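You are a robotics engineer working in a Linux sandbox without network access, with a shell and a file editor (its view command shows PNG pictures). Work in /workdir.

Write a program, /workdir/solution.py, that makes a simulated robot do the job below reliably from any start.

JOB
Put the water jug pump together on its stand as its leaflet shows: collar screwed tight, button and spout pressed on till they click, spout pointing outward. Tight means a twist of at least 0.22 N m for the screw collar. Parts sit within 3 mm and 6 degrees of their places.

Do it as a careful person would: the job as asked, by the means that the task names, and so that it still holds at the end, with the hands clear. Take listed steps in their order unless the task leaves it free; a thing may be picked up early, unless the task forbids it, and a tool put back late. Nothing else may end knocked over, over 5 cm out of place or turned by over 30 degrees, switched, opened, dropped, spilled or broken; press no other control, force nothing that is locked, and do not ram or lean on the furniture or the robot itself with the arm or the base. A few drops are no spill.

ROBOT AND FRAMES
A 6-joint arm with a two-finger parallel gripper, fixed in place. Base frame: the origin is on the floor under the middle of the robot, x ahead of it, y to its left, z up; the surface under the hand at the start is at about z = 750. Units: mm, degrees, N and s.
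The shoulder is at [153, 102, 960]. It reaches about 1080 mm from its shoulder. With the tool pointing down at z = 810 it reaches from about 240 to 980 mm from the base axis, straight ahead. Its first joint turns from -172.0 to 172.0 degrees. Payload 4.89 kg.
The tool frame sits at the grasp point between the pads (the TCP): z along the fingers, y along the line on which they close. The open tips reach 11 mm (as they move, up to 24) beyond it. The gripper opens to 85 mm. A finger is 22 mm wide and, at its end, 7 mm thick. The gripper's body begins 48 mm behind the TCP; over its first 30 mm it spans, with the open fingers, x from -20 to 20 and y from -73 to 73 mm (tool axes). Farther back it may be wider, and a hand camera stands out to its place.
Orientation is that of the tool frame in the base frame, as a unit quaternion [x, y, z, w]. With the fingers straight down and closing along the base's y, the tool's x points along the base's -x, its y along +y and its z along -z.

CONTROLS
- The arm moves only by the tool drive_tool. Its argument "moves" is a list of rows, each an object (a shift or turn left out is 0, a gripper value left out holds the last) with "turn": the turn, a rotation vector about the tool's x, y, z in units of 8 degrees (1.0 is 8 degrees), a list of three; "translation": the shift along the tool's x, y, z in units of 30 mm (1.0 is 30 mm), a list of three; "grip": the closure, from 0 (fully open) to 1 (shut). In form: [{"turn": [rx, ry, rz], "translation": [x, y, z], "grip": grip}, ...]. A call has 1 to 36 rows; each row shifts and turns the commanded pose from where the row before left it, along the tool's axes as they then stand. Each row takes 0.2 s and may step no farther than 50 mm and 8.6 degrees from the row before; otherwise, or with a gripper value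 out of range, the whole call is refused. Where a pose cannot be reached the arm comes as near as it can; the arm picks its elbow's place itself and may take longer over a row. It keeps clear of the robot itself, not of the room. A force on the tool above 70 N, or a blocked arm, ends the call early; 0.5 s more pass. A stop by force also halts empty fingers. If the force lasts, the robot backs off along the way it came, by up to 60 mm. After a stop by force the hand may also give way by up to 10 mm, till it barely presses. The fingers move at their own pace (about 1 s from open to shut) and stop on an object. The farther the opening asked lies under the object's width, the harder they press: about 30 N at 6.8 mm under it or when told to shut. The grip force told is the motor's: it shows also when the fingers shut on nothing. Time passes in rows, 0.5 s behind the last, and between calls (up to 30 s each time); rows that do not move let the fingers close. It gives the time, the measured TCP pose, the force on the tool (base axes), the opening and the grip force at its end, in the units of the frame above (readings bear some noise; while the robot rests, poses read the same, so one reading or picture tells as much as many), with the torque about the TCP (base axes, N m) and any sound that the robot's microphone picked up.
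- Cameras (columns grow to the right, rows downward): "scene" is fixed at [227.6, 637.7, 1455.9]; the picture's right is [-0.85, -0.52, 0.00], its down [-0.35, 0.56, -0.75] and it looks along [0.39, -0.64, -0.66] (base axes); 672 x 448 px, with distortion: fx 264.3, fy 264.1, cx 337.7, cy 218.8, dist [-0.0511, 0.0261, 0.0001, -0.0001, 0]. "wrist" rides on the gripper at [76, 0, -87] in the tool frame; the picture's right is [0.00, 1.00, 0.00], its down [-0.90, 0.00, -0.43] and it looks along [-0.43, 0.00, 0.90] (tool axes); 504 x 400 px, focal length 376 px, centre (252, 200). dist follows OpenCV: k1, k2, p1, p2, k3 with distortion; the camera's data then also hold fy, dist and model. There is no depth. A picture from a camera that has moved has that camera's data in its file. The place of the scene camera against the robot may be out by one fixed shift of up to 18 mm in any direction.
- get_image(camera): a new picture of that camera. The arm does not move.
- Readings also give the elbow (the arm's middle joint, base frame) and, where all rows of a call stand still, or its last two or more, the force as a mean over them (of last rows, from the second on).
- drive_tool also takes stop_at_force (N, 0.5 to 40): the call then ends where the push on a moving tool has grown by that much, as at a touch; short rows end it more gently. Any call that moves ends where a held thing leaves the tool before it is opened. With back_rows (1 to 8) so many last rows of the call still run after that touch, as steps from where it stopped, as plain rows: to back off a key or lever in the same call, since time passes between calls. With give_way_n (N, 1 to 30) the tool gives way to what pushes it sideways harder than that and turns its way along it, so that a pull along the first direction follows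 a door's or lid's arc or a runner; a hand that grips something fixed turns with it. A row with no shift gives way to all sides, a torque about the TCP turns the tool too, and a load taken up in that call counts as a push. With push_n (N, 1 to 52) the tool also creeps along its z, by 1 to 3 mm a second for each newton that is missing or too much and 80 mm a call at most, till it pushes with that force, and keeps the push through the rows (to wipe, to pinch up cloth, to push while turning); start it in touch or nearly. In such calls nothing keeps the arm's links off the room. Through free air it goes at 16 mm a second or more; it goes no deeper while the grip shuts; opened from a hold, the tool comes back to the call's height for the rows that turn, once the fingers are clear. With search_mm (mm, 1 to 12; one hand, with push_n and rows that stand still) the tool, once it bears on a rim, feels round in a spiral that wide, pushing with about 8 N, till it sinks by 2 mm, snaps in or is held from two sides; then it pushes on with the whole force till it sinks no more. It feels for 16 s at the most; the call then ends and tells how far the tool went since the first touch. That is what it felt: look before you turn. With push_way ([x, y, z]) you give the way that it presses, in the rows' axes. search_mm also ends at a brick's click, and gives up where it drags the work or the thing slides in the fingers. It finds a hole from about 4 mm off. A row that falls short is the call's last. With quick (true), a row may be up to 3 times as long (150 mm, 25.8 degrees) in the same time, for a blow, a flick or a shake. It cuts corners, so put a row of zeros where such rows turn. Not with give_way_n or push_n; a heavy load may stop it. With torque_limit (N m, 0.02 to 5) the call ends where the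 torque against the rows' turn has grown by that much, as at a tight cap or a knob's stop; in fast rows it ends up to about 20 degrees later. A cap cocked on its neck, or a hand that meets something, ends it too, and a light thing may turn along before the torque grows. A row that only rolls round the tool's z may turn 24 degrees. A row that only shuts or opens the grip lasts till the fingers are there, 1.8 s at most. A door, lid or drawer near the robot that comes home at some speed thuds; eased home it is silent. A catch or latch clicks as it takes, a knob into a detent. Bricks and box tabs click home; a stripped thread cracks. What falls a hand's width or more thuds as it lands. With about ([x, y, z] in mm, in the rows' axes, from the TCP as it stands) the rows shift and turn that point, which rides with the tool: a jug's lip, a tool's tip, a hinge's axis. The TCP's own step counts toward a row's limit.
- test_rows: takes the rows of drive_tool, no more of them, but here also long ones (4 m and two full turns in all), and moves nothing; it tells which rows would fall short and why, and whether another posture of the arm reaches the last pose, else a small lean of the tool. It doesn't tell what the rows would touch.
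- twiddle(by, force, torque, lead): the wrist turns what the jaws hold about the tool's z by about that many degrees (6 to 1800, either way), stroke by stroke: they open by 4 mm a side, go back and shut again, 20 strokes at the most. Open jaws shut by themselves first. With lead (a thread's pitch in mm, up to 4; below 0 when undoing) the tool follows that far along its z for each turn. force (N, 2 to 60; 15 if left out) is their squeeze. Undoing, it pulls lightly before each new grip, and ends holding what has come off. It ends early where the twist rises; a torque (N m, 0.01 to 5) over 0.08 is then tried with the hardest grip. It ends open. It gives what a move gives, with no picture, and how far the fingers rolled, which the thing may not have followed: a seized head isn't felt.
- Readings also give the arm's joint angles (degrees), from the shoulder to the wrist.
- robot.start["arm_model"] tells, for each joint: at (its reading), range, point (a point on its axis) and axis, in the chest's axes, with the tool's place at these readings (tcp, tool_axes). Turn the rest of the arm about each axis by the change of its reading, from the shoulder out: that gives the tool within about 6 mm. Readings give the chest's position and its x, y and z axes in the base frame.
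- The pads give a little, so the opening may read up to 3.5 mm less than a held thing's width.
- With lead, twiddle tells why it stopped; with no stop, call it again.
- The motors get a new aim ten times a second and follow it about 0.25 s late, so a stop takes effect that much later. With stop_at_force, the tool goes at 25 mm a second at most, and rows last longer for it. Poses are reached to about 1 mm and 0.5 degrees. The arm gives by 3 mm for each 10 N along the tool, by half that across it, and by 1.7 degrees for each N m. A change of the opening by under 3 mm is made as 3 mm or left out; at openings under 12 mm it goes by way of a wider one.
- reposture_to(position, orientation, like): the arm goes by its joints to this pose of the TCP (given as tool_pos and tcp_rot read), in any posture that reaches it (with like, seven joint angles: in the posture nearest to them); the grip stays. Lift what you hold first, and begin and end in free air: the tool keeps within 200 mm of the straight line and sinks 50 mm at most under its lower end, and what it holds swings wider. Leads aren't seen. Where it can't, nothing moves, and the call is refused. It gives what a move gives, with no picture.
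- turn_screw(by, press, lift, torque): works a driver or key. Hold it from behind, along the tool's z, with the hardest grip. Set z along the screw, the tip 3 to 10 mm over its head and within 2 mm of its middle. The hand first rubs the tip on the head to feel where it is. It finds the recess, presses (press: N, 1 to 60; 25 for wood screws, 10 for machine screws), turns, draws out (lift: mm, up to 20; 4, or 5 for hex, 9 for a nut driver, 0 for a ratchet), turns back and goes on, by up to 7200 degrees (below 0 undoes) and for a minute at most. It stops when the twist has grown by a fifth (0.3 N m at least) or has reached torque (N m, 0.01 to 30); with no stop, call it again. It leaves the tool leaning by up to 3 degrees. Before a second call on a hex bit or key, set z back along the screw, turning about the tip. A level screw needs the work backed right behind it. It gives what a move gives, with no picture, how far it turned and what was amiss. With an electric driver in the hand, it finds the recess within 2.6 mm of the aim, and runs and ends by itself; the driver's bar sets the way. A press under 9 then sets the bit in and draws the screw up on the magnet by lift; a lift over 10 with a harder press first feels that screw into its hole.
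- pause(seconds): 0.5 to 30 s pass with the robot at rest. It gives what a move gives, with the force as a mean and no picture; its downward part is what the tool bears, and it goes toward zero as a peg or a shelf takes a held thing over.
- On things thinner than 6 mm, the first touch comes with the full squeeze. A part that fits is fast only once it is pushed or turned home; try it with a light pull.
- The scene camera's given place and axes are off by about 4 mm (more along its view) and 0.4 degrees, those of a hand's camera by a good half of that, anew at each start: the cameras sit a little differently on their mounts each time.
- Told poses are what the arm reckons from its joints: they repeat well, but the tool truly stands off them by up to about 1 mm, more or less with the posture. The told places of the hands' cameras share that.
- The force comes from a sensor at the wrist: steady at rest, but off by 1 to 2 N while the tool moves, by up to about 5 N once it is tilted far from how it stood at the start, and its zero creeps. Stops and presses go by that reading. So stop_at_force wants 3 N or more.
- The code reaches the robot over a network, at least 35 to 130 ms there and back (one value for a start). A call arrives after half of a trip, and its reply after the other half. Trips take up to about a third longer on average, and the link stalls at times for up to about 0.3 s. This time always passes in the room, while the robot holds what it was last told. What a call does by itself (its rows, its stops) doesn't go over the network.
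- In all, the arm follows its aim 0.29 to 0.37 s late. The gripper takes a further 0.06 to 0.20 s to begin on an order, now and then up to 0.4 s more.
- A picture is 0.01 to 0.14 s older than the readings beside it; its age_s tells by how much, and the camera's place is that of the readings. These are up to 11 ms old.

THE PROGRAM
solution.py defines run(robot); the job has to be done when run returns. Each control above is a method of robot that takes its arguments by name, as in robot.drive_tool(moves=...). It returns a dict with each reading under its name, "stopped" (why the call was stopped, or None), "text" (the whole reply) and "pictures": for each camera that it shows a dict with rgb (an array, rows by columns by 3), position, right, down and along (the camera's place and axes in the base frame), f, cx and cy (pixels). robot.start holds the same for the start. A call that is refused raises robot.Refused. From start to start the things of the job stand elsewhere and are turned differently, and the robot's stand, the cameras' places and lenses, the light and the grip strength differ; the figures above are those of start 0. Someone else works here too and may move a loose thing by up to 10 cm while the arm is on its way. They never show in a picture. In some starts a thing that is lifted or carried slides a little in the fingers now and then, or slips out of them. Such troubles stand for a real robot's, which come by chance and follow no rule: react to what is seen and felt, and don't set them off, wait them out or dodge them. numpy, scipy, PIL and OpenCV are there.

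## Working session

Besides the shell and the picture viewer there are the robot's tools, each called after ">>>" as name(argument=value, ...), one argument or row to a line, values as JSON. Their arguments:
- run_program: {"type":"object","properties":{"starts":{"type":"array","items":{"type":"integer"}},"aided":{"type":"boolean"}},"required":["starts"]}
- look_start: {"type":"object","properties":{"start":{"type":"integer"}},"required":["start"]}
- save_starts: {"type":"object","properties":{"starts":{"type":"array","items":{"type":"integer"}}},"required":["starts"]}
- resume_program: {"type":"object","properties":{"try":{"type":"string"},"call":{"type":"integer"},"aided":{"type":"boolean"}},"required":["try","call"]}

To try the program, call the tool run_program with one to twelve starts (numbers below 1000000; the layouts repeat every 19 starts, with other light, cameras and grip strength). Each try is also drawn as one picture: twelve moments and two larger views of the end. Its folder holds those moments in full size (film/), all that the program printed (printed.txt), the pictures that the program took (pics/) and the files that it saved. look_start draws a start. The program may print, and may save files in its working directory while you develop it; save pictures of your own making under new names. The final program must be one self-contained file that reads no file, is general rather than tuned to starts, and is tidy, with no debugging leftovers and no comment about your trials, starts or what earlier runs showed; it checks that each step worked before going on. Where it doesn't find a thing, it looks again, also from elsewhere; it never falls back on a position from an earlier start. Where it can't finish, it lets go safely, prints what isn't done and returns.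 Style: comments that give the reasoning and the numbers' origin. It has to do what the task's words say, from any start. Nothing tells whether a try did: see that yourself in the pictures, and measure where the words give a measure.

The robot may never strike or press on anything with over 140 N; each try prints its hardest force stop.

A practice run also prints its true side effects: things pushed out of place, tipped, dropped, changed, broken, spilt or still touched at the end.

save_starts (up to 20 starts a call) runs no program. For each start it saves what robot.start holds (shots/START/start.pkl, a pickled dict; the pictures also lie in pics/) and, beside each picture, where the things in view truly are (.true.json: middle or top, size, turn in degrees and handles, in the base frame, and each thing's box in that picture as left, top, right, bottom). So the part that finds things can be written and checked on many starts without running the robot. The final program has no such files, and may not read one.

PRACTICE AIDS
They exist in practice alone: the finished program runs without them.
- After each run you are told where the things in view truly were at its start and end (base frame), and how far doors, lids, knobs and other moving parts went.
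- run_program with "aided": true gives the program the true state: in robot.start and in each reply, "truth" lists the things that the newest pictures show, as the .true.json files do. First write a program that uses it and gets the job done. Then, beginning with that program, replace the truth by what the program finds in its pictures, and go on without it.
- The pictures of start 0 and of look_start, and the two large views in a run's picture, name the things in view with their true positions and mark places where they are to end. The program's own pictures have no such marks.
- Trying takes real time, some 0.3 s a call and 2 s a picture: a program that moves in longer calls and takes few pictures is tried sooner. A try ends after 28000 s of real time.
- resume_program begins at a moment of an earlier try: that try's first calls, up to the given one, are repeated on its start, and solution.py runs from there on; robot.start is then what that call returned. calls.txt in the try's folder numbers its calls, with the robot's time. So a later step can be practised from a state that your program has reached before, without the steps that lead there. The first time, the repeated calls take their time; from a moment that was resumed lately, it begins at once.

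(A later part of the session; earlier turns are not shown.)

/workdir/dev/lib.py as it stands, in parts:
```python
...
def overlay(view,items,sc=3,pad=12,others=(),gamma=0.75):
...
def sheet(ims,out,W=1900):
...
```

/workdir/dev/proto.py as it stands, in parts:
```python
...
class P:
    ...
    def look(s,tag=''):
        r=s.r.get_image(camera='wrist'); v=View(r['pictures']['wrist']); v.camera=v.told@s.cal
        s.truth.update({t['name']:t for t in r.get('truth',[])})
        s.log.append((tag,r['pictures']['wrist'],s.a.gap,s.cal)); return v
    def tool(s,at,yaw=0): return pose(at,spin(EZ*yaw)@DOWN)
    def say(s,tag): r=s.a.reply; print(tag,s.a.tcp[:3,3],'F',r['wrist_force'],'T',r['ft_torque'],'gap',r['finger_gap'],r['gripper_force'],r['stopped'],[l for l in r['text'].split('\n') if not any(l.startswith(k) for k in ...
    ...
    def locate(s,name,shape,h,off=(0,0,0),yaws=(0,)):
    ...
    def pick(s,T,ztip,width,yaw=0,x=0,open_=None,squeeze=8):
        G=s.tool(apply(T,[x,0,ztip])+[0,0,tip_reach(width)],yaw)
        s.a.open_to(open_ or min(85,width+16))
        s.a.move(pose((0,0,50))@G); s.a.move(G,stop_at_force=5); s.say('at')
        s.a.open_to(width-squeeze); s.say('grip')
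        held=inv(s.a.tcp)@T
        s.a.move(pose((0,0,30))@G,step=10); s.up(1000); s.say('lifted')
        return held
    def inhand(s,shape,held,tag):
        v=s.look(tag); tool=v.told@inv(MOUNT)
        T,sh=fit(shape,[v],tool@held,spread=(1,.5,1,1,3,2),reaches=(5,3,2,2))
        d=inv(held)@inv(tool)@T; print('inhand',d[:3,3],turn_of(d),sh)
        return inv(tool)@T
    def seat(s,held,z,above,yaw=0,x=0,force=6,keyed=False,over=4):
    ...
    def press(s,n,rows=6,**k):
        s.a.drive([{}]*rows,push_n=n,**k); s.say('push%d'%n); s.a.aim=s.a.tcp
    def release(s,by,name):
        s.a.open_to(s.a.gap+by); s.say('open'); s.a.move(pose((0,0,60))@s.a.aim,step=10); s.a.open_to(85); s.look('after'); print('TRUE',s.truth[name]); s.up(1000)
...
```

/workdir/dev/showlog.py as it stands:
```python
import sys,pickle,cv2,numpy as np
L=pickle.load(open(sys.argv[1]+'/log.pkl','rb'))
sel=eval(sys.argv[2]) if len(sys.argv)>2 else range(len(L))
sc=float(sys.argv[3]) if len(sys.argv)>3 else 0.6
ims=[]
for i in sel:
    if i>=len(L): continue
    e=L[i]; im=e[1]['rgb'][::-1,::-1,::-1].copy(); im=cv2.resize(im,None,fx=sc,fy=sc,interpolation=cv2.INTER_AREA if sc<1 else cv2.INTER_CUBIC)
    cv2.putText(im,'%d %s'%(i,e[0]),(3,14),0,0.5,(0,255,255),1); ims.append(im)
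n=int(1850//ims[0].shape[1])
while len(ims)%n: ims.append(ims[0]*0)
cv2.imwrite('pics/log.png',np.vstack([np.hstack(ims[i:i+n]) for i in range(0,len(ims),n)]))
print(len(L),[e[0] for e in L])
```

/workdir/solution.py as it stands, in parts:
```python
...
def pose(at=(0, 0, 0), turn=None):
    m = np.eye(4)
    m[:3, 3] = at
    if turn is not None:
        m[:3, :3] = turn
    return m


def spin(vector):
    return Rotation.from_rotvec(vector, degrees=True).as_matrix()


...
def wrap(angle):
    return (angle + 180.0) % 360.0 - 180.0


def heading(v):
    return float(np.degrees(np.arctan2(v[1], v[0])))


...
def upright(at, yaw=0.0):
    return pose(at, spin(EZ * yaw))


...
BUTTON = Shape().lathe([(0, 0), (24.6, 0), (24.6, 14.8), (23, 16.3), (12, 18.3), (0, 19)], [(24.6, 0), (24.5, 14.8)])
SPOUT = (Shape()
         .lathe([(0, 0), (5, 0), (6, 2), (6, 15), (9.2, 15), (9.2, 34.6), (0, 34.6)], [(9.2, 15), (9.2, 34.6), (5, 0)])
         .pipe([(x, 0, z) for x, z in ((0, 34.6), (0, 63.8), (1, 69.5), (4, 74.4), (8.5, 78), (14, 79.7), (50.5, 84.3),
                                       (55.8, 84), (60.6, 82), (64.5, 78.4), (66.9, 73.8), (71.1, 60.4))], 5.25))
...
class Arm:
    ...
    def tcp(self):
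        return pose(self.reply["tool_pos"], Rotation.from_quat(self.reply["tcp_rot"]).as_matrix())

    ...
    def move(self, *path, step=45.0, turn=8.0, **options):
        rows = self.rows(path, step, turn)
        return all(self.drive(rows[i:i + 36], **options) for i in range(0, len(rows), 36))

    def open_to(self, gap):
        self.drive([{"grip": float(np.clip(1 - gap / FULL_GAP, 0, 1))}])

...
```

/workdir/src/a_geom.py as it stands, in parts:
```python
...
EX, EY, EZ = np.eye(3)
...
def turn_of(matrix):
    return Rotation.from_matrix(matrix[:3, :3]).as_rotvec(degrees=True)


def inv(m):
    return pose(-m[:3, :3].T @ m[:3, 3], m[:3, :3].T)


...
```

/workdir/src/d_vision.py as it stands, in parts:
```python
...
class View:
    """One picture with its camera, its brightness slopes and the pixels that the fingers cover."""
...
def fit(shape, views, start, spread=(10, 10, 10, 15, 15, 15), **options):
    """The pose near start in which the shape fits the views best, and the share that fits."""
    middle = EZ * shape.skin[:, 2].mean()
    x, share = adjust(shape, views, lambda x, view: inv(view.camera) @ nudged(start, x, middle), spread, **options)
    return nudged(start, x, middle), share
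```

```bash
cd /workdir && cut -c1-230 runs/015_start14/printed.txt
```

```text
begin [655.6  98.2 873.2] F [-1.3, -0.7, 7.5] T [0.1, 0.05, -0.01] gap 58.9 32.1 None ['mean force: [-1.4, -0.32, 6.82]']
grip [654.7  97.8 865.7] F [-0.1, 0.0, 0.4] T [-0.01, 0.03, -0.02] gap 58.9 27.4 None ['mean force: [-0.17, -0.08, 0.47]']
stroke [654.7  97.9 864.4] F [-0.2, -0.1, 6.1] T [0.03, 0.12, 0.03] gap 58.9 27.0 None []
   yaw -92.43108544385278
    [([654.0, 99.0, 853.0], -28.0), ([652.0, 78.0, 821.0], -98.0), ([652.0, 84.0, 790.0], -96.0)]
grip [654.4  97.6 864.4] F [0.0, 0.0, 0.5] T [-0.02, 0.01, 0.0] gap 58.9 32.5 None ['mean force: [-0.05, -0.22, 0.43]']
stroke [654.6  97.5 862.8] F [0.1, -0.5, 3.1] T [0.04, 0.01, 0.04] gap 58.9 32.0 None []
   yaw -91.78298078665489
    [([654.0, 99.0, 851.0], 152.0), ([652.0, 79.0, 821.0], -98.0), ([652.0, 84.0, 790.0], -96.0)]
grip [654.8  97.9 863.9] F [-0.2, -0.1, 1.2] T [-0.01, 0.0, -0.01] gap 58.9 26.7 None ['mean force: [-0.23, -0.29, 0.91]']
stroke [655.1  97.6 862.6] F [-0.1, -0.3, 3.5] T [-0.07, -0.1, 0.03] gap 58.9 26.0 None []
   yaw -92.26884779805555
    [([655.0, 99.0, 850.0], -28.0), ([652.0, 78.0, 822.0], -98.0), ([652.0, 84.0, 790.0], -96.0)]
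grip [654.2  98.  864.1] F [-0.2, -0.2, 1.4] T [0.02, -0.01, -0.01] gap 58.9 26.4 None ['mean force: [0.08, -0.4, 0.83]']
stroke [653.6  97.5 862.8] F [0.1, -0.5, 3.3] T [0.05, -0.09, 0.03] gap 58.9 26.5 None []
   yaw -91.94484747825733
    [([653.0, 99.0, 849.0], 153.0), ([651.0, 79.0, 822.0], -96.0), ([652.0, 84.0, 790.0], -96.0)]
grip [654.9  98.6 864. ] F [-0.3, -0.7, 0.3] T [0.06, -0.03, -0.01] gap 58.9 32.6 None ['mean force: [-0.04, -0.49, 0.5]']
stroke [655.1  98.1 862.4] F [-0.7, -1.3, 3.2] T [0.1, -0.12, 0.07] gap 58.9 32.2 None []
   yaw -92.106825163399
    [([655.0, 100.0, 847.0], -28.0), ([652.0, 79.0, 822.0], -98.0), ([652.0, 84.0, 790.0], -96.0)]
grip [654.2  98.2 864. ] F [-0.1, -0.4, 0.5] T [0.05, 0.0, -0.01] gap 58.9 27.1 None ['mean force: [-0.14, -0.35, 0.37]']
stroke [653.6  98.3 863.7] F [-4.8, 0.2, 1.0] T [0.06, 0.03, -0.22] gap 58.9 26.4 stopped in row 3: the torque grew by the amount asked; the commanded pose is now the measured one []
   yaw 81.2393391233457
    [([653.0, 99.0, 847.0], -28.0), ([651.0, 78.0, 822.0], -94.0), ([652.0, 84.0, 790.0], -96.0)]
step [654.8  98.2 863.5] F [-1.5, 0.1, 0.6] T [0.08, 0.01, -0.05] gap 58.9 27.0 None []
   yaw 80.59430040632925
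    [([654.0, 99.0, 847.0], -29.0), ([652.0, 78.0, 822.0], -96.0), ([652.0, 84.0, 790.0], -96.0)]
step [654.9  98.2 863.5] F [0.1, -0.4, 0.2] T [0.11, 0.0, 0.0] gap 58.9 26.4 None []
   yaw 78.55514056755182
    [([654.0, 99.0, 847.0], -31.0), ([652.0, 78.0, 822.0], -98.0), ([652.0, 84.0, 790.0], -96.0)]
step [655.3  98.  863.6] F [1.7, -1.0, 0.3] T [0.01, -0.17, 0.24] gap 58.9 27.0 None []
   yaw 76.92594994354995
    [([655.0, 99.0, 847.0], -33.0), ([652.0, 78.0, 822.0], -99.0), ([652.0, 84.0, 790.0], -96.0)]
step [655.4  98.  863.5] F [0.2, -1.2, 0.1] T [0.08, -0.05, 0.39] gap 58.9 26.5 None []
   yaw 75.13740536314454
    [([655.0, 99.0, 847.0], -34.0), ([652.0, 78.0, 822.0], -99.0), ([652.0, 84.0, 790.0], -96.0)]
step [655.5  98.1 863.5] F [-0.1, -0.6, 0.4] T [0.1, -0.1, 0.45] gap 58.9 26.5 None []
   yaw 73.41929801035522
    [([655.0, 99.0, 847.0], -35.0), ([652.0, 78.0, 822.0], -99.0), ([652.0, 84.0, 790.0], -96.0)]
step [655.5  97.8 863.6] F [0.3, -0.1, 0.3] T [0.0, -0.02, 0.4] gap 58.4 32.4 None []
   yaw 71.03544990264332
    [([655.0, 99.0, 847.0], -35.0), ([652.0, 78.0, 822.0], -99.0), ([652.0, 84.0, 790.0], -96.0)]
step [655.5  97.9 863.6] F [0.0, -0.4, 0.0] T [0.05, -0.02, 0.36] gap 58.4 31.7 None []
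   yaw 69.06429005445847
    [([655.0, 99.0, 847.0], -35.0), ([652.0, 78.0, 822.0], -99.0), ([652.0, 84.0, 790.0], -96.0)]
step [655.6  97.9 863.6] F [0.6, -0.6, 0.3] T [0.07, 0.04, 0.44] gap 58.0 30.6 None []
   yaw 67.31649082887031
    [([655.0, 99.0, 847.0], -36.0), ([652.0, 78.0, 822.0], -99.0), ([652.0, 84.0, 790.0], -96.0)]
step [655.4  97.7 863.7] F [2.4, -2.1, 0.6] T [0.08, 0.0, 0.64] gap 58.0 31.1 None []
   yaw 65.66324563795916
    [([655.0, 99.0, 847.0], -37.0), ([652.0, 78.0, 822.0], -99.0), ([652.0, 84.0, 790.0], -96.0)]
step [655.6  98.  863.6] F [1.1, -0.5, 0.6] T [0.08, 0.04, 0.74] gap 58.0 30.8 None []
   yaw 63.85296064280736
    [([655.0, 99.0, 847.0], -38.0), ([652.0, 78.0, 822.0], -99.0), ([652.0, 84.0, 790.0], -96.0)]
step [655.5  97.8 863.6] F [1.7, -1.9, 0.3] T [-0.03, -0.09, 0.85] gap 58.0 30.7 None []
   yaw 61.848918042845625
    [([655.0, 99.0, 847.0], -39.0), ([652.0, 78.0, 822.0], -99.0), ([652.0, 84.0, 790.0], -96.0)]
step [655.5  97.8 863.6] F [2.8, 0.4, 0.3] T [0.07, -0.07, 0.99] gap 58.0 30.5 None []
   yaw 60.100589529022656
    [([655.0, 99.0, 847.0], -40.0), ([652.0, 78.0, 822.0], -99.0), ([652.0, 84.0, 790.0], -96.0)]
```

```bash
cd /workdir && tail -22 runs/015_start14/calls.txt; cat > dev/p5.py <<'E'
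def job(s):
    a=s.a; s.say('begin')
    s.stand=upright((654.23,97.85,749.87),-96.5); s.cal=pose((0.75,3.39,-4.89),spin(np.array([0.01,0.07,-0.05])))
    s.truth.update({'press button':dict(centre=[458,-87,759],yaw=0),'pump spout':dict(centre=[670,-199,808],yaw=-90)})
    s.release(10,'screw collar')
    def tr(n): s.look('tw'); print('   ',[(s.truth[k]['centre'],s.truth[k]['yaw'],s.truth[k]['tilt']) for k in (n,'pump bellows','pump body','pump stand')])
    T=s.locate('press button',BUTTON,19); h=s.pick(T,3,49.2); h=s.inhand(BUTTON,h,'button held')
    s.seat(h,148,20,over=6); tr('press button')
    for n in (4,8,12,16,20,25,30,35,40):
        s.press(n); print((a.tcp@h)[2,3]-750); tr('press button')
    s.release(8,'press button')
    T=s.locate('pump spout',SPOUT,90,(-33,0,0)); h=s.pick(T,35.5,10.5,yaw=wrap(heading(T[:3,0])+180),open_=34); h=s.inhand(SPOUT,h,'spout held')
    s.seat(h,43+40.8-15,25,x=64.8,keyed=True); tr('pump spout')
    for n in (4,8,12,16,20,25,30,35,40):
        s.press(n); print((a.tcp@h)[2,3]-750); tr('pump spout')
    s.release(14,'pump spout')
E
cat src/[a-e]_*.py dev/proto.py dev/p5.py > solution.py
```

```text
226 353.7 s drive_tool
227 353.7 s get_image
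228 354.7 s drive_tool
229 354.8 s get_image
230 355.7 s drive_tool
231 355.8 s get_image
232 356.7 s drive_tool
233 356.8 s get_image
234 358.6 s drive_tool
235 358.6 s get_image
236 359.6 s drive_tool
237 359.6 s get_image
238 360.6 s drive_tool
239 360.6 s get_image
240 361.6 s drive_tool
241 361.6 s get_image
242 362.6 s drive_tool
243 362.7 s get_image
244 363.6 s drive_tool
245 363.7 s get_image
246 364.7 s drive_tool
247 364.7 s get_image
```

>>> resume_program(
  try="015_start14",
  call=232,
  aided=true,
)

```text
start 14: the program ran to its end; ended at 460 s after 87 calls; force stops 0; side effects: none; picture: runs/016_start14/film.png
truly, at the start (base frame, mm): pump stand middle [652.0, 84.0, 790.0], turned -96.0 degrees; neck bung middle [683.0, 525.0, 758.0], turned 90.0 degrees; pump body middle [568.0, 265.0, 786.0], turned 96.0 degrees; riser tube middle [438.0, 277.0, 784.0], turned 75.0 degrees; valve ring middle [780.0, 328.0, 757.0], turned 76.0 degrees; pump spring middle [497.0, 161.0, 782.0], turned -57.0 degrees; pump bellows middle [531.0, -226.0, 790.0], turned -80.0 degrees; screw collar middle [419.0, -186.0, 760.0], turned 152.0 degrees; press button middle [458.0, -87.0, 759.0], turned -167.0 degrees; pump spout middle [670.0, -199.0, 808.0], turned -90.0 degrees; pump parts board middle [615.0, 315.0, 770.0], turned -90.0 degrees
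truly, at the end (base frame, mm): pump stand middle [652.0, 84.0, 790.0], turned -96.0 degrees; pump body middle [651.0, 78.0, 822.0], turned -96.0 degrees; pump bellows middle [654.0, 99.0, 876.0], turned -76.0 degrees; screw collar middle [654.0, 99.0, 847.0], turned -33.0 degrees; press button middle [654.0, 99.0, 908.0], turned -164.0 degrees; pump spout middle [551.0, -8.0, 772.0], turned 54.0 degrees; pump leaflet middle [877.0, 85.0, 883.0], turned -91.0 degrees; spout board middle [616.0, -165.0, 764.0], turned -90.0 degrees; pump parts board middle [615.0, 315.0, 770.0], turned -90.0 degrees
 -0.02] gap 10.4 24.9 None ['mean force: [-0.81, -2.7, 7.13]']
80.0131497443025
    [([645.0, 2.0, 844.0], -97.0, 31), ([653.0, 90.0, 879.0], -76.0, 8), ([651.0, 76.0, 822.0], -97.0, 8), ([652.0, 84.0, 790.0], -96.0, 0)]
push12 [649.8  32.  890. ] F [-0.6, -4.9, 11.7] T [-0.2, 0.11, -0.01] gap 10.4 24.7 None ['mean force: [-0.71, -4.08, 11.14]']
79.41774836828858
    [([646.0, 1.0, 843.0], -98.0, 32), ([653.0, 90.0, 879.0], -76.0, 8), ([651.0, 76.0, 822.0], -97.0, 8), ([652.0, 84.0, 790.0], -96.0, 0)]
push16 [650.1  31.5 889.6] F [-0.8, -7.1, 15.9] T [-0.22, 0.07, -0.01] gap 10.4 23.9 None ['mean force: [-0.75, -6.11, 14.97]']
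79.0166354859665
    [([646.0, 1.0, 843.0], -98.0, 33), ([653.0, 90.0, 879.0], -76.0, 8), ([651.0, 76.0, 822.0], -97.0, 8), ([652.0, 84.0, 790.0], -96.0, 0)]
push20 [650.4  30.6 887. ] F [-1.0, -7.9, 17.4] T [-0.31, 0.05, 0.02] gap 10.4 24.7 None ['mean force: [-0.77, -7.45, 17.23]']
76.41950511444361
    [([646.0, 1.0, 841.0], -99.0, 36), ([653.0, 90.0, 879.0], -76.0, 8), ([651.0, 76.0, 822.0], -97.0, 8), ([652.0, 84.0, 790.0], -96.0, 0)]
push25 [650.4  30.1 879. ] F [-1.1, -8.6, 17.7] T [-0.25, 0.07, 0.0] gap 10.4 24.8 None ['mean force: [-1.04, -8.54, 17.99]']
68.41659478057989
    [([644.0, 0.0, 837.0], -106.0, 42), ([653.0, 90.0, 879.0], -76.0, 8), ([651.0, 76.0, 822.0], -96.0, 8), ([652.0, 84.0, 790.0], -96.0, 0)]
push30 [650.6  29.1 878.2] F [-2.8, -10.3, 31.1] T [-0.19, 0.09, 0.01] gap 10.4 24.7 None ['mean force: [-2.69, -9.48, 27.78]']
67.61357905041825
    [([644.0, -1.0, 835.0], -106.0, 44), ([653.0, 89.0, 879.0], -75.0, 8), ([651.0, 76.0, 822.0], -96.0, 8), ([652.0, 84.0, 790.0], -96.0, 0)]
push35 [651.2  28.5 877.7] F [-5.2, -12.1, 35.9] T [-0.21, 0.23, 0.03] gap 10.4 24.3 None ['mean force: [-4.24, -10.84, 34.35]']
67.11644376605182
    [([644.0, -1.0, 835.0], -106.0, 44), ([653.0, 88.0, 880.0], -75.0, 9), ([651.0, 75.0, 823.0], -96.0, 9), ([652.0, 84.0, 790.0], -96.0, 0)]
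push40 [651.3  27.7 877.4] F [-5.2, -13.8, 39.5] T [-0.37, 0.19, 0.03] gap 10.4 25.2 None ['mean force: [-4.6, -12.77, 38.91]']
66.82036794001544
    [([644.0, -2.0, 835.0], -106.0, 44), ([653.0, 85.0, 881.0], -75.0, 11), ([651.0, 75.0, 823.0], -96.0, 11), ([652.0, 84.0, 790.0], -96.0, 0)]
open [651.3  28.7 878.2] F [-0.1, -0.1, 0.4] T [0.02, 0.01, -0.02] gap 24.0 0.0 None ['mean force: [-0.31, -0.06, 0.47]']
TRUE {'name': 'pump spout', 'centre': [551.0, -8.0, 772.0], 'size': [84.0, 18.0, 87.0], 'yaw': 54.0, 'tilt': 97, 'foot_top_z': [740.0, 804.0]}
```

```bash
cd /workdir && cut -c1-250 runs/016_start14/printed.txt; python3 dev/showlog.py runs/016_start14 "[0,3,4,5,6,7,15,16,19,20,21,22,23,31,32,33]" 0.9
```

```text
begin [655.5  98.2 863.6] F [-0.1, -0.6, 0.4] T [0.1, -0.1, 0.45] gap 58.9 26.9 None []
open [654.7  97.5 863.5] F [-0.4, -0.3, 0.8] T [0.04, -0.05, -0.01] gap 68.8 0.1 None ['mean force: [-0.32, -0.57, 0.33]']
TRUE {'name': 'screw collar', 'centre': [655.0, 99.0, 847.0], 'size': [59.0, 59.0, 20.0], 'yaw': -35.0, 'tilt': 0, 'foot_top_z': [837.0, 857.0]}
press button [457.8  -87.79 749.25] 0.5088623696506309 0.9313247318817769
at [457.  -88.3 773.9] F [-0.5, 0.2, 0.7] T [-0.03, -0.07, 0.0] gap 64.8 0.1 None []
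grip [457.  -88.3 774. ] F [-0.2, 0.0, 0.5] T [-0.01, -0.04, 0.0] gap 48.4 19.7 None ['mean force: [-0.28, -0.04, 0.72]']
lifted [ 456.3  -87.1 1000.1] F [-0.6, -0.6, -0.1] T [0.07, -0.07, -0.03] gap 48.4 18.8 None []
inhand [0.26 0.59 0.41] [-0.08  0.24  0.  ] 0.7158930909785304
seat [653.6  97.3 923.3] F [0.5, -0.2, 1.2] T [0.03, 0.03, 0.01] gap 48.4 19.5 stopped in row 9: the force on the tool changed by as much as was asked; the commanded pose now lies on the row's line, as far along as the tool got []
part z 149.08810826415788 xy [0.61 0.17]
    [([654.0, 99.0, 909.0], -167.0, 0), ([654.0, 99.0, 876.0], -77.0, 0), ([651.0, 78.0, 821.0], -97.0, 0), ([652.0, 84.0, 790.0], -96.0, 0)]
push4 [653.7  97.4 923.2] F [0.3, -0.2, 3.3] T [0.0, 0.05, 0.01] gap 48.4 19.2 None ['mean force: [0.12, -0.13, 3.25]']
148.85810826415798
    [([654.0, 99.0, 909.0], -167.0, 0), ([654.0, 99.0, 876.0], -77.0, 0), ([651.0, 78.0, 821.0], -97.0, 0), ([652.0, 84.0, 790.0], -96.0, 0)]
push8 [654.   97.4 923.2] F [-0.4, -0.3, 7.3] T [0.03, 0.0, 0.0] gap 48.4 19.3 None ['mean force: [-0.2, -0.07, 6.83]']
148.85810826415798
    [([654.0, 99.0, 909.0], -167.0, 0), ([654.0, 99.0, 876.0], -77.0, 0), ([651.0, 78.0, 821.0], -97.0, 0), ([652.0, 84.0, 790.0], -96.0, 0)]
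push12 [653.8  97.4 923.1] F [-0.8, 0.1, 12.0] T [-0.01, 0.11, 0.0] gap 48.4 19.4 None ['mean force: [0.74, -0.13, 11.12]']
148.75961956797482
    [([654.0, 99.0, 909.0], -167.0, 0), ([654.0, 99.0, 876.0], -77.0, 0), ([651.0, 78.0, 821.0], -97.0, 0), ([652.0, 84.0, 790.0], -96.0, 0)]
push16 [653.9  97.5 922.6] F [-0.2, -1.1, 15.7] T [-0.03, 0.03, 0.0] gap 48.4 19.8 None ['mean force: [0.07, 0.58, 14.89]']
148.26141643727817
    [([654.0, 99.0, 909.0], -167.0, 0), ([654.0, 99.0, 876.0], -77.0, 0), ([651.0, 78.0, 821.0], -97.0, 0), ([652.0, 84.0, 790.0], -96.0, 0)]
push20 [653.9  97.4 920.2] F [0.6, 0.0, 18.4] T [-0.02, 0.0, -0.01] gap 48.4 19.5 None ['mean force: [0.46, 0.15, 17.45]']
145.86293805127912
    [([654.0, 99.0, 909.0], -166.0, 0), ([654.0, 99.0, 876.0], -77.0, 0), ([651.0, 78.0, 821.0], -97.0, 0), ([652.0, 84.0, 790.0], -96.0, 0)]
push25 [654.1  97.7 914.9] F [-0.2, -0.8, 19.0] T [0.08, -0.05, 0.0] gap 48.4 19.0 None ['mean force: [-0.56, -0.35, 19.52]']
140.56293805127905
    [([654.0, 99.0, 909.0], -166.0, 0), ([654.0, 99.0, 876.0], -77.0, 0), ([651.0, 78.0, 821.0], -97.0, 0), ([652.0, 84.0, 790.0], -96.0, 0)]
push30 [654.5  97.4 901.8] F [-0.1, -0.1, 18.6] T [0.06, 0.0, -0.01] gap 48.0 18.2 None ['mean force: [-0.4, 0.44, 19.23]']
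127.46293805127902
    [([655.0, 99.0, 909.0], -167.0, 0), ([654.0, 99.0, 876.0], -77.0, 0), ([651.0, 78.0, 821.0], -97.0, 0), ([652.0, 84.0, 790.0], -96.0, 0)]
push35 [654.2  97.6 881.9] F [-2.1, 1.5, 23.8] T [0.14, 0.04, 0.02] gap 48.4 19.8 None ['mean force: [-0.84, 0.26, 17.91]', 'heard: snap']
107.5611478539156
    [([654.0, 99.0, 908.0], -166.0, 0), ([654.0, 99.0, 876.0], -77.0, 0), ([651.0, 78.0, 821.0], -97.0, 0), ([652.0, 84.0, 790.0], -96.0, 0)]
push40 [654.5  97.6 881.8] F [-4.8, 1.5, 39.1] T [0.15, 0.14, 0.01] gap 48.8 20.1 None ['mean force: [-4.7, 1.47, 37.17]']
107.46285362603749
    [([655.0, 99.0, 907.0], -166.0, 0), ([655.0, 99.0, 876.0], -77.0, 0), ([651.0, 78.0, 821.0], -97.0, 0), ([652.0, 84.0, 790.0], -96.0, 0)]
open [654.6  97.8 881.8] F [-0.2, -0.6, 0.5] T [0.07, -0.03, 0.0] gap 56.4 0.1 None ['mean force: [-0.05, -0.38, 0.63]']
TRUE {'name': 'press button', 'centre': [655.0, 99.0, 908.0], 'size': [49.0, 49.0, 19.0], 'yaw': -166.0, 'tilt': 0, 'foot_top_z': [898.0, 917.0]}
pump spout [ 670.02 -165.99  762.57] 1.7781215043768532 0.6690822726424909
at [ 671.5 -167.3  822.7] F [0.2, -0.3, 0.3] T [0.04, 0.04, 0.01] gap 33.5 0.0 None []
grip [ 671.3 -167.3  823.1] F [-0.4, 0.5, 1.4] T [-0.04, 0.1, 0.0] gap 10.4 23.9 None ['mean force: [-0.4, 0.08, 0.9]']
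lifted [ 670.8 -166.8 1000. ] F [0.1, -0.2, -0.2] T [0.03, 0.04, -0.04] gap 10.4 25.0 None []
inhand [ 0.63 -1.11 -0.  ] [-1.03 -1.01 -1.34] 0.32306497937523604
seat [649.2  33.  891. ] F [0.3, -1.0, 2.0] T [-0.08, -0.04, -0.02] gap 10.4 24.5 stopped in row 8: the force on the tool changed by as much as was asked; the commanded pose now lies on the row's line, as far along as the tool got []
part z 80.5391859479065 xy [65.68  1.39]
    [([645.0, 2.0, 844.0], -97.0, 32), ([653.0, 92.0, 878.0], -76.0, 6), ([651.0, 77.0, 822.0], -97.0, 6), ([652.0, 84.0, 790.0], -96.0, 0)]
push4 [648.8  33.2 890.8] F [0.4, -2.2, 2.9] T [-0.14, -0.06, -0.02] gap 10.4 24.7 None ['mean force: [0.38, -1.96, 3.45]']
80.21577272124921
    [([645.0, 2.0, 844.0], -97.0, 31), ([653.0, 91.0, 879.0], -76.0, 7), ([651.0, 76.0, 822.0], -97.0, 7), ([652.0, 84.0, 790.0], -96.0, 0)]
push8 [649.1  33.  890.6] F [0.2, -2.9, 7.5] T [-0.08, 0.0, -0.02] gap 10.4 24.9 None ['mean force: [-0.81, -2.7, 7.13]']
80.0131497443025
    [([645.0, 2.0, 844.0], -97.0, 31), ([653.0, 90.0, 879.0], -76.0, 8), ([651.0, 76.0, 822.0], -97.0, 8), ([652.0, 84.0, 790.0], -96.0, 0)]
push12 [649.8  32.  890. ] F [-0.6, -4.9, 11.7] T [-0.2, 0.11, -0.01] gap 10.4 24.7 None ['mean force: [-0.71, -4.08, 11.14]']
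79.41774836828858
    [([646.0, 1.0, 843.0], -98.0, 32), ([653.0, 90.0, 879.0], -76.0, 8), ([651.0, 76.0, 822.0], -97.0, 8), ([652.0, 84.0, 790.0], -96.0, 0)]
push16 [650.1  31.5 889.6] F [-0.8, -7.1, 15.9] T [-0.22, 0.07, -0.01] gap 10.4 23.9 None ['mean force: [-0.75, -6.11, 14.97]']
79.0166354859665
    [([646.0, 1.0, 843.0], -98.0, 33), ([653.0, 90.0, 879.0], -76.0, 8), ([651.0, 76.0, 822.0], -97.0, 8), ([652.0, 84.0, 790.0], -96.0, 0)]
push20 [650.4  30.6 887. ] F [-1.0, -7.9, 17.4] T [-0.31, 0.05, 0.02] gap 10.4 24.7 None ['mean force: [-0.77, -7.45, 17.23]']
76.41950511444361
    [([646.0, 1.0, 841.0], -99.0, 36), ([653.0, 90.0, 879.0], -76.0, 8), ([651.0, 76.0, 822.0], -97.0, 8), ([652.0, 84.0, 790.0], -96.0, 0)]
push25 [650.4  30.1 879. ] F [-1.1, -8.6, 17.7] T [-0.25, 0.07, 0.0] gap 10.4 24.8 None ['mean force: [-1.04, -8.54, 17.99]']
68.41659478057989
    [([644.0, 0.0, 837.0], -106.0, 42), ([653.0, 90.0, 879.0], -76.0, 8), ([651.0, 76.0, 822.0], -96.0, 8), ([652.0, 84.0, 790.0], -96.0, 0)]
push30 [650.6  29.1 878.2] F [-2.8, -10.3, 31.1] T [-0.19, 0.09, 0.01] gap 10.4 24.7 None ['mean force: [-2.69, -9.48, 27.78]']
67.61357905041825
    [([644.0, -1.0, 835.0], -106.0, 44), ([653.0, 89.0, 879.0], -75.0, 8), ([651.0, 76.0, 822.0], -96.0, 8), ([652.0, 84.0, 790.0], -96.0, 0)]
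push35 [651.2  28.5 877.7] F [-5.2, -12.1, 35.9] T [-0.21, 0.23, 0.03] gap 10.4 24.3 None ['mean force: [-4.24, -10.84, 34.35]']
67.11644376605182
    [([644.0, -1.0, 835.0], -106.0, 44), ([653.0, 88.0, 880.0], -75.0, 9), ([651.0, 75.0, 823.0], -96.0, 9), ([652.0, 84.0, 790.0], -96.0, 0)]
push40 [651.3  27.7 877.4] F [-5.2, -13.8, 39.5] T [-0.37, 0.19, 0.03] gap 10.4 25.2 None ['mean force: [-4.6, -12.77, 38.91]']
66.82036794001544
    [([644.0, -2.0, 835.0], -106.0, 44), ([653.0, 85.0, 881.0], -75.0, 11), ([651.0, 75.0, 823.0], -96.0, 11), ([652.0, 84.0, 790.0], -96.0, 0)]
open [651.3  28.7 878.2] F [-0.1, -0.1, 0.4] T [0.02, 0.01, -0.02] gap 24.0 0.0 None ['mean force: [-0.31, -0.06, 0.47]']
TRUE {'name': 'pump spout', 'centre': [551.0, -8.0, 772.0], 'size': [84.0, 18.0, 87.0], 'yaw': 54.0, 'tilt': 97, 'foot_top_z': [740.0, 804.0]}
35 ['after', '', 'press button', 'press button', 'button held', 'above', 'seated', 'tw', 'tw', 'tw', 'tw', 'tw', 'tw', 'tw', 'tw', 'tw', 'tw', 'after', '', 'pump spout', 'pump spout', 'spout held', 'above', 'seated', 'tw', 'tw', 'tw', 'tw', 'tw', 'tw', 'tw', 'tw', 'tw', 'tw', 'after']
```

View /workdir/pics/log.png

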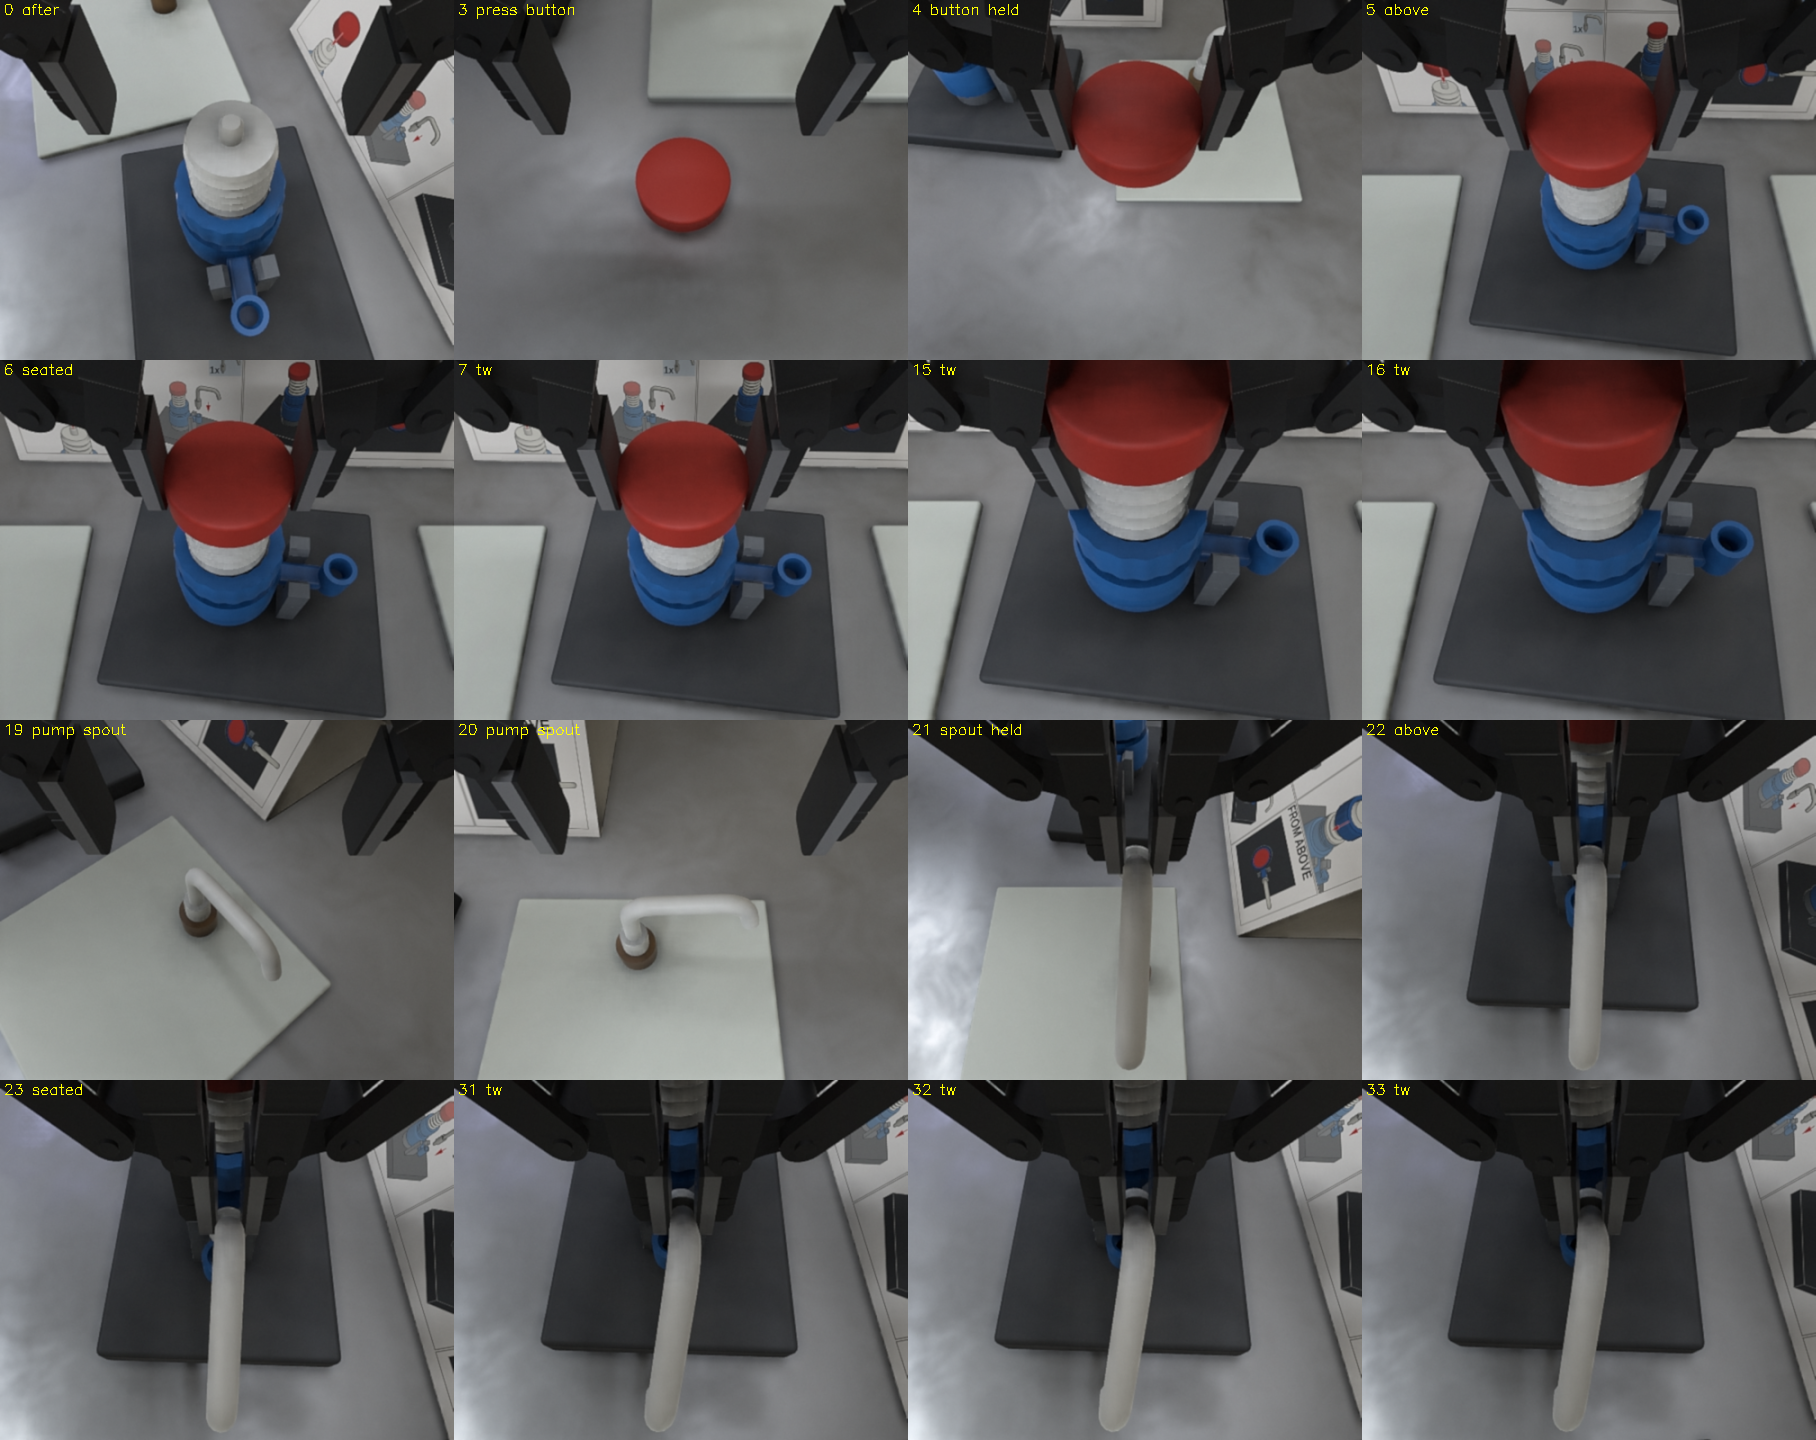

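```bash
cd /workdir && sed -n '270,300p' runs/016_start14/calls.txt | tr '\n' ';'; cat > dev/t1.py <<'E'
exec(open('/workdir/dev/lib.py').read())
MOUNT=pose((77.05,-0.15,-86.25),np.array([[0,1,0],[-0.9024,0,-0.4309],[-0.4309,0,0.9024]]).T)
L=pickle.load(open('runs/016_start14/log.pkl','rb'))
ims=[]
for i in (21,22,23):
    v=View(L[i][1]); v.camera=v.told@L[i][3]; tool=v.told@inv(MOUNT)
    h0=pose((0,0,24+35.5),np.diag([1,-1,-1.]))
    R=[fit(SPOUT,[v],tool@pose((0,0,0),spin(EY*p))@pose((0,0,dz))@h0,spread=(4,1,4,1,6,2)) for p in range(-50,51,10) for dz in (0,10,20)]
    T,sh=max(R,key=lambda r:r[1]); h=inv(tool)@T; print(sh,h[:3,3],turn_of(inv(h0)@h))
    ims.append(overlay(v,[(SPOUT,T)],2,60))
sheet(ims,'pics/o.png')
E
python3 dev/t1.py
```

```text
270 401.4 s drive_tool;271 401.4 s get_image;272 403.4 s drive_tool;273 403.5 s get_image;274 405.7 s drive_tool;275 407.8 s drive_tool;276 409.2 s drive_tool;277 409.2 s get_image;278 410.4 s drive_tool;279 412.7 s drive_tool;280 412.8 s get_image;281 414.9 s drive_tool;282 414.9 s get_image;283 417.1 s drive_tool;284 417.2 s get_image;285 418.9 s drive_tool;286 422.1 s drive_tool;287 424.8 s drive_tool;288 426.4 s drive_tool;289 427.7 s drive_tool;290 429.3 s drive_tool;291 429.3 s get_image;292 431.8 s drive_tool;293 431.8 s get_image;294 434.0 s drive_tool;295 434.0 s get_image;296 434.1 s get_image;297 436.1 s drive_tool;298 436.1 s get_image;299 438.1 s drive_tool;300 438.1 s get_image;0.6404515840792144 [-22.04  -0.45  82.08] [-0.64 19.25 -2.24]
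0.7221788843800162 [-27.22  -0.07  76.13] [-1.2  20.54 -2.32]
0.7319960591009467 [-26.66  -0.04  76.37] [-1.31 19.64 -2.44]
```

View /workdir/pics/o.png

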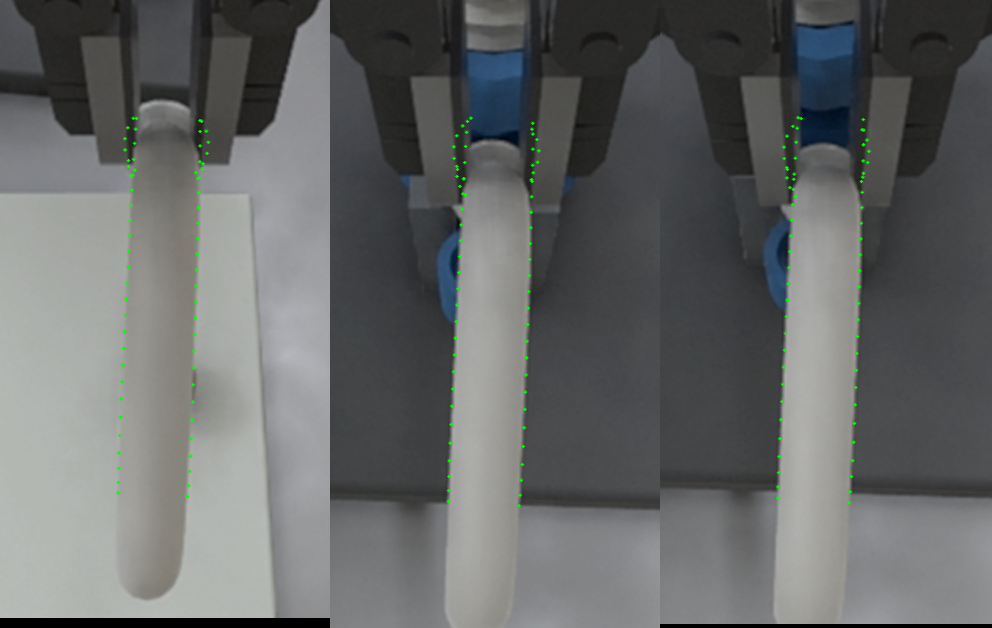

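```bash
cd /workdir && cat > dev/p6.py <<'E'
def job(s):
    a=s.a; s.say('begin')
    def tr(n='pump spout'): s.look('tw'); print('   ',[(s.truth[k]['centre'],s.truth[k]['yaw'],s.truth[k]['tilt']) for k in (n,)])
    tr(); a.open_to(2); s.say('grip'); tr()
    for d in (4,4,4,4,4,10,20,50,50):
        a.move(pose((0,0,d))@a.aim,step=10); s.say('up'); tr()
    for k in range(3): s.r.pause(seconds=2); tr()
E
cat src/[a-e]_*.py dev/proto.py dev/p6.py > solution.py
```

```text
(no output)
```

>>> resume_program(
  try="016_start14",
  call=287,
  aided=true,
)

```text
start 14: the program ran to its end; ended at 447 s after 27 calls; force stops 0; side effects: pu spout is still touched; picture: runs/017_start14/film.png
truly, at the start (base frame, mm): pump stand middle [652.0, 84.0, 790.0], turned -96.0 degrees; neck bung middle [683.0, 525.0, 758.0], turned 90.0 degrees; pump body middle [568.0, 265.0, 786.0], turned 96.0 degrees; riser tube middle [438.0, 277.0, 784.0], turned 75.0 degrees; valve ring middle [780.0, 328.0, 757.0], turned 76.0 degrees; pump spring middle [497.0, 161.0, 782.0], turned -57.0 degrees; pump bellows middle [531.0, -226.0, 790.0], turned -80.0 degrees; screw collar middle [419.0, -186.0, 760.0], turned 152.0 degrees; press button middle [458.0, -87.0, 759.0], turned -167.0 degrees; pump spout middle [670.0, -199.0, 808.0], turned -90.0 degrees; pump parts board middle [615.0, 315.0, 770.0], turned -90.0 degrees
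truly, at the end (base frame, mm): pump stand middle [652.0, 84.0, 790.0], turned -96.0 degrees; pump body middle [652.0, 78.0, 822.0], turned -97.0 degrees; pump bellows middle [655.0, 99.0, 876.0], turned -77.0 degrees; screw collar middle [654.0, 99.0, 847.0], turned -34.0 degrees; press button middle [655.0, 99.0, 908.0], turned -165.0 degrees; pump spout middle [671.0, -199.0, 958.0], turned -90.0 degrees; spout board middle [616.0, -165.0, 764.0], turned -90.0 degrees; pump leaflet middle [877.0, 85.0, 883.0], turned -91.0 degrees
begin [ 671.3 -166.9  822.8] F [-0.4, 0.0, 0.5] T [0.01, -0.05, 0.0] gap 33.5 0.1 None []
    [([670.0, -199.0, 808.0], -90.0, 2)]
grip [ 671.1 -166.8  823.3] F [-0.5, 0.5, 2.8] T [0.0, 0.02, -0.01] gap 10.4 28.3 None ['mean force: [-0.54, 0.39, 2.19]']
    [([671.0, -199.0, 809.0], -90.0, 1)]
up [ 671.1 -166.9  826.1] F [0.5, -0.3, 0.1] T [0.03, 0.09, -0.02] gap 10.4 28.0 None []
    [([671.0, -199.0, 812.0], -90.0, 1)]
up [ 671.  -166.8  829.8] F [-0.3, -0.2, 0.1] T [0.02, -0.03, -0.04] gap 10.4 27.8 None []
    [([671.0, -199.0, 816.0], -90.0, 1)]
up [ 671.3 -167.   834.4] F [0.1, 0.3, -0.5] T [-0.03, 0.03, -0.02] gap 10.4 27.5 None []
    [([671.0, -199.0, 820.0], -90.0, 1)]
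up [ 671.1 -167.   838.7] F [0.0, 0.0, -0.2] T [0.0, 0.01, -0.02] gap 10.4 27.3 None []
    [([671.0, -199.0, 824.0], -90.0, 1)]
up [ 671.1 -166.7  842.9] F [0.0, -0.1, -0.1] T [0.01, -0.01, -0.03] gap 10.4 27.9 None []
    [([671.0, -199.0, 829.0], -90.0, 1)]
up [ 671.4 -167.1  852.4] F [0.5, -0.1, -0.5] T [0.01, 0.08, -0.01] gap 10.4 28.0 None []
    [([671.0, -199.0, 838.0], -90.0, 1)]
up [ 671.3 -166.8  872.5] F [-0.2, 0.1, 0.0] T [-0.01, -0.02, -0.03] gap 10.4 28.4 None []
    [([671.0, -199.0, 858.0], -90.0, 1)]
up [ 671.1 -167.2  922.7] F [-0.5, 0.2, -0.5] T [-0.03, -0.05, -0.02] gap 10.4 27.6 None []
    [([671.0, -199.0, 908.0], -90.0, 1)]
up [ 671.2 -167.   972. ] F [-0.1, -0.2, -0.3] T [0.03, 0.0, -0.03] gap 10.4 27.6 None []
    [([671.0, -199.0, 958.0], -90.0, 1)]
    [([671.0, -199.0, 958.0], -90.0, 1)]
    [([671.0, -199.0, 958.0], -90.0, 1)]
    [([671.0, -199.0, 958.0], -90.0, 1)]
```

```bash
cd /workdir && cut -c1-150 runs/017_start14/printed.txt; python3 dev/showlog.py runs/017_start14 "range(14)" 0.7
```

```text
begin [ 671.3 -166.9  822.8] F [-0.4, 0.0, 0.5] T [0.01, -0.05, 0.0] gap 33.5 0.1 None []
    [([670.0, -199.0, 808.0], -90.0, 2)]
grip [ 671.1 -166.8  823.3] F [-0.5, 0.5, 2.8] T [0.0, 0.02, -0.01] gap 10.4 28.3 None ['mean force: [-0.54, 0.39, 2.19]']
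    [([671.0, -199.0, 809.0], -90.0, 1)]
up [ 671.1 -166.9  826.1] F [0.5, -0.3, 0.1] T [0.03, 0.09, -0.02] gap 10.4 28.0 None []
    [([671.0, -199.0, 812.0], -90.0, 1)]
up [ 671.  -166.8  829.8] F [-0.3, -0.2, 0.1] T [0.02, -0.03, -0.04] gap 10.4 27.8 None []
    [([671.0, -199.0, 816.0], -90.0, 1)]
up [ 671.3 -167.   834.4] F [0.1, 0.3, -0.5] T [-0.03, 0.03, -0.02] gap 10.4 27.5 None []
    [([671.0, -199.0, 820.0], -90.0, 1)]
up [ 671.1 -167.   838.7] F [0.0, 0.0, -0.2] T [0.0, 0.01, -0.02] gap 10.4 27.3 None []
    [([671.0, -199.0, 824.0], -90.0, 1)]
up [ 671.1 -166.7  842.9] F [0.0, -0.1, -0.1] T [0.01, -0.01, -0.03] gap 10.4 27.9 None []
    [([671.0, -199.0, 829.0], -90.0, 1)]
up [ 671.4 -167.1  852.4] F [0.5, -0.1, -0.5] T [0.01, 0.08, -0.01] gap 10.4 28.0 None []
    [([671.0, -199.0, 838.0], -90.0, 1)]
up [ 671.3 -166.8  872.5] F [-0.2, 0.1, 0.0] T [-0.01, -0.02, -0.03] gap 10.4 28.4 None []
    [([671.0, -199.0, 858.0], -90.0, 1)]
up [ 671.1 -167.2  922.7] F [-0.5, 0.2, -0.5] T [-0.03, -0.05, -0.02] gap 10.4 27.6 None []
    [([671.0, -199.0, 908.0], -90.0, 1)]
up [ 671.2 -167.   972. ] F [-0.1, -0.2, -0.3] T [0.03, 0.0, -0.03] gap 10.4 27.6 None []
    [([671.0, -199.0, 958.0], -90.0, 1)]
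    [([671.0, -199.0, 958.0], -90.0, 1)]
    [([671.0, -199.0, 958.0], -90.0, 1)]
    [([671.0, -199.0, 958.0], -90.0, 1)]
14 ['tw', 'tw', 'tw', 'tw', 'tw', 'tw', 'tw', 'tw', 'tw', 'tw', 'tw', 'tw', 'tw', 'tw']
```

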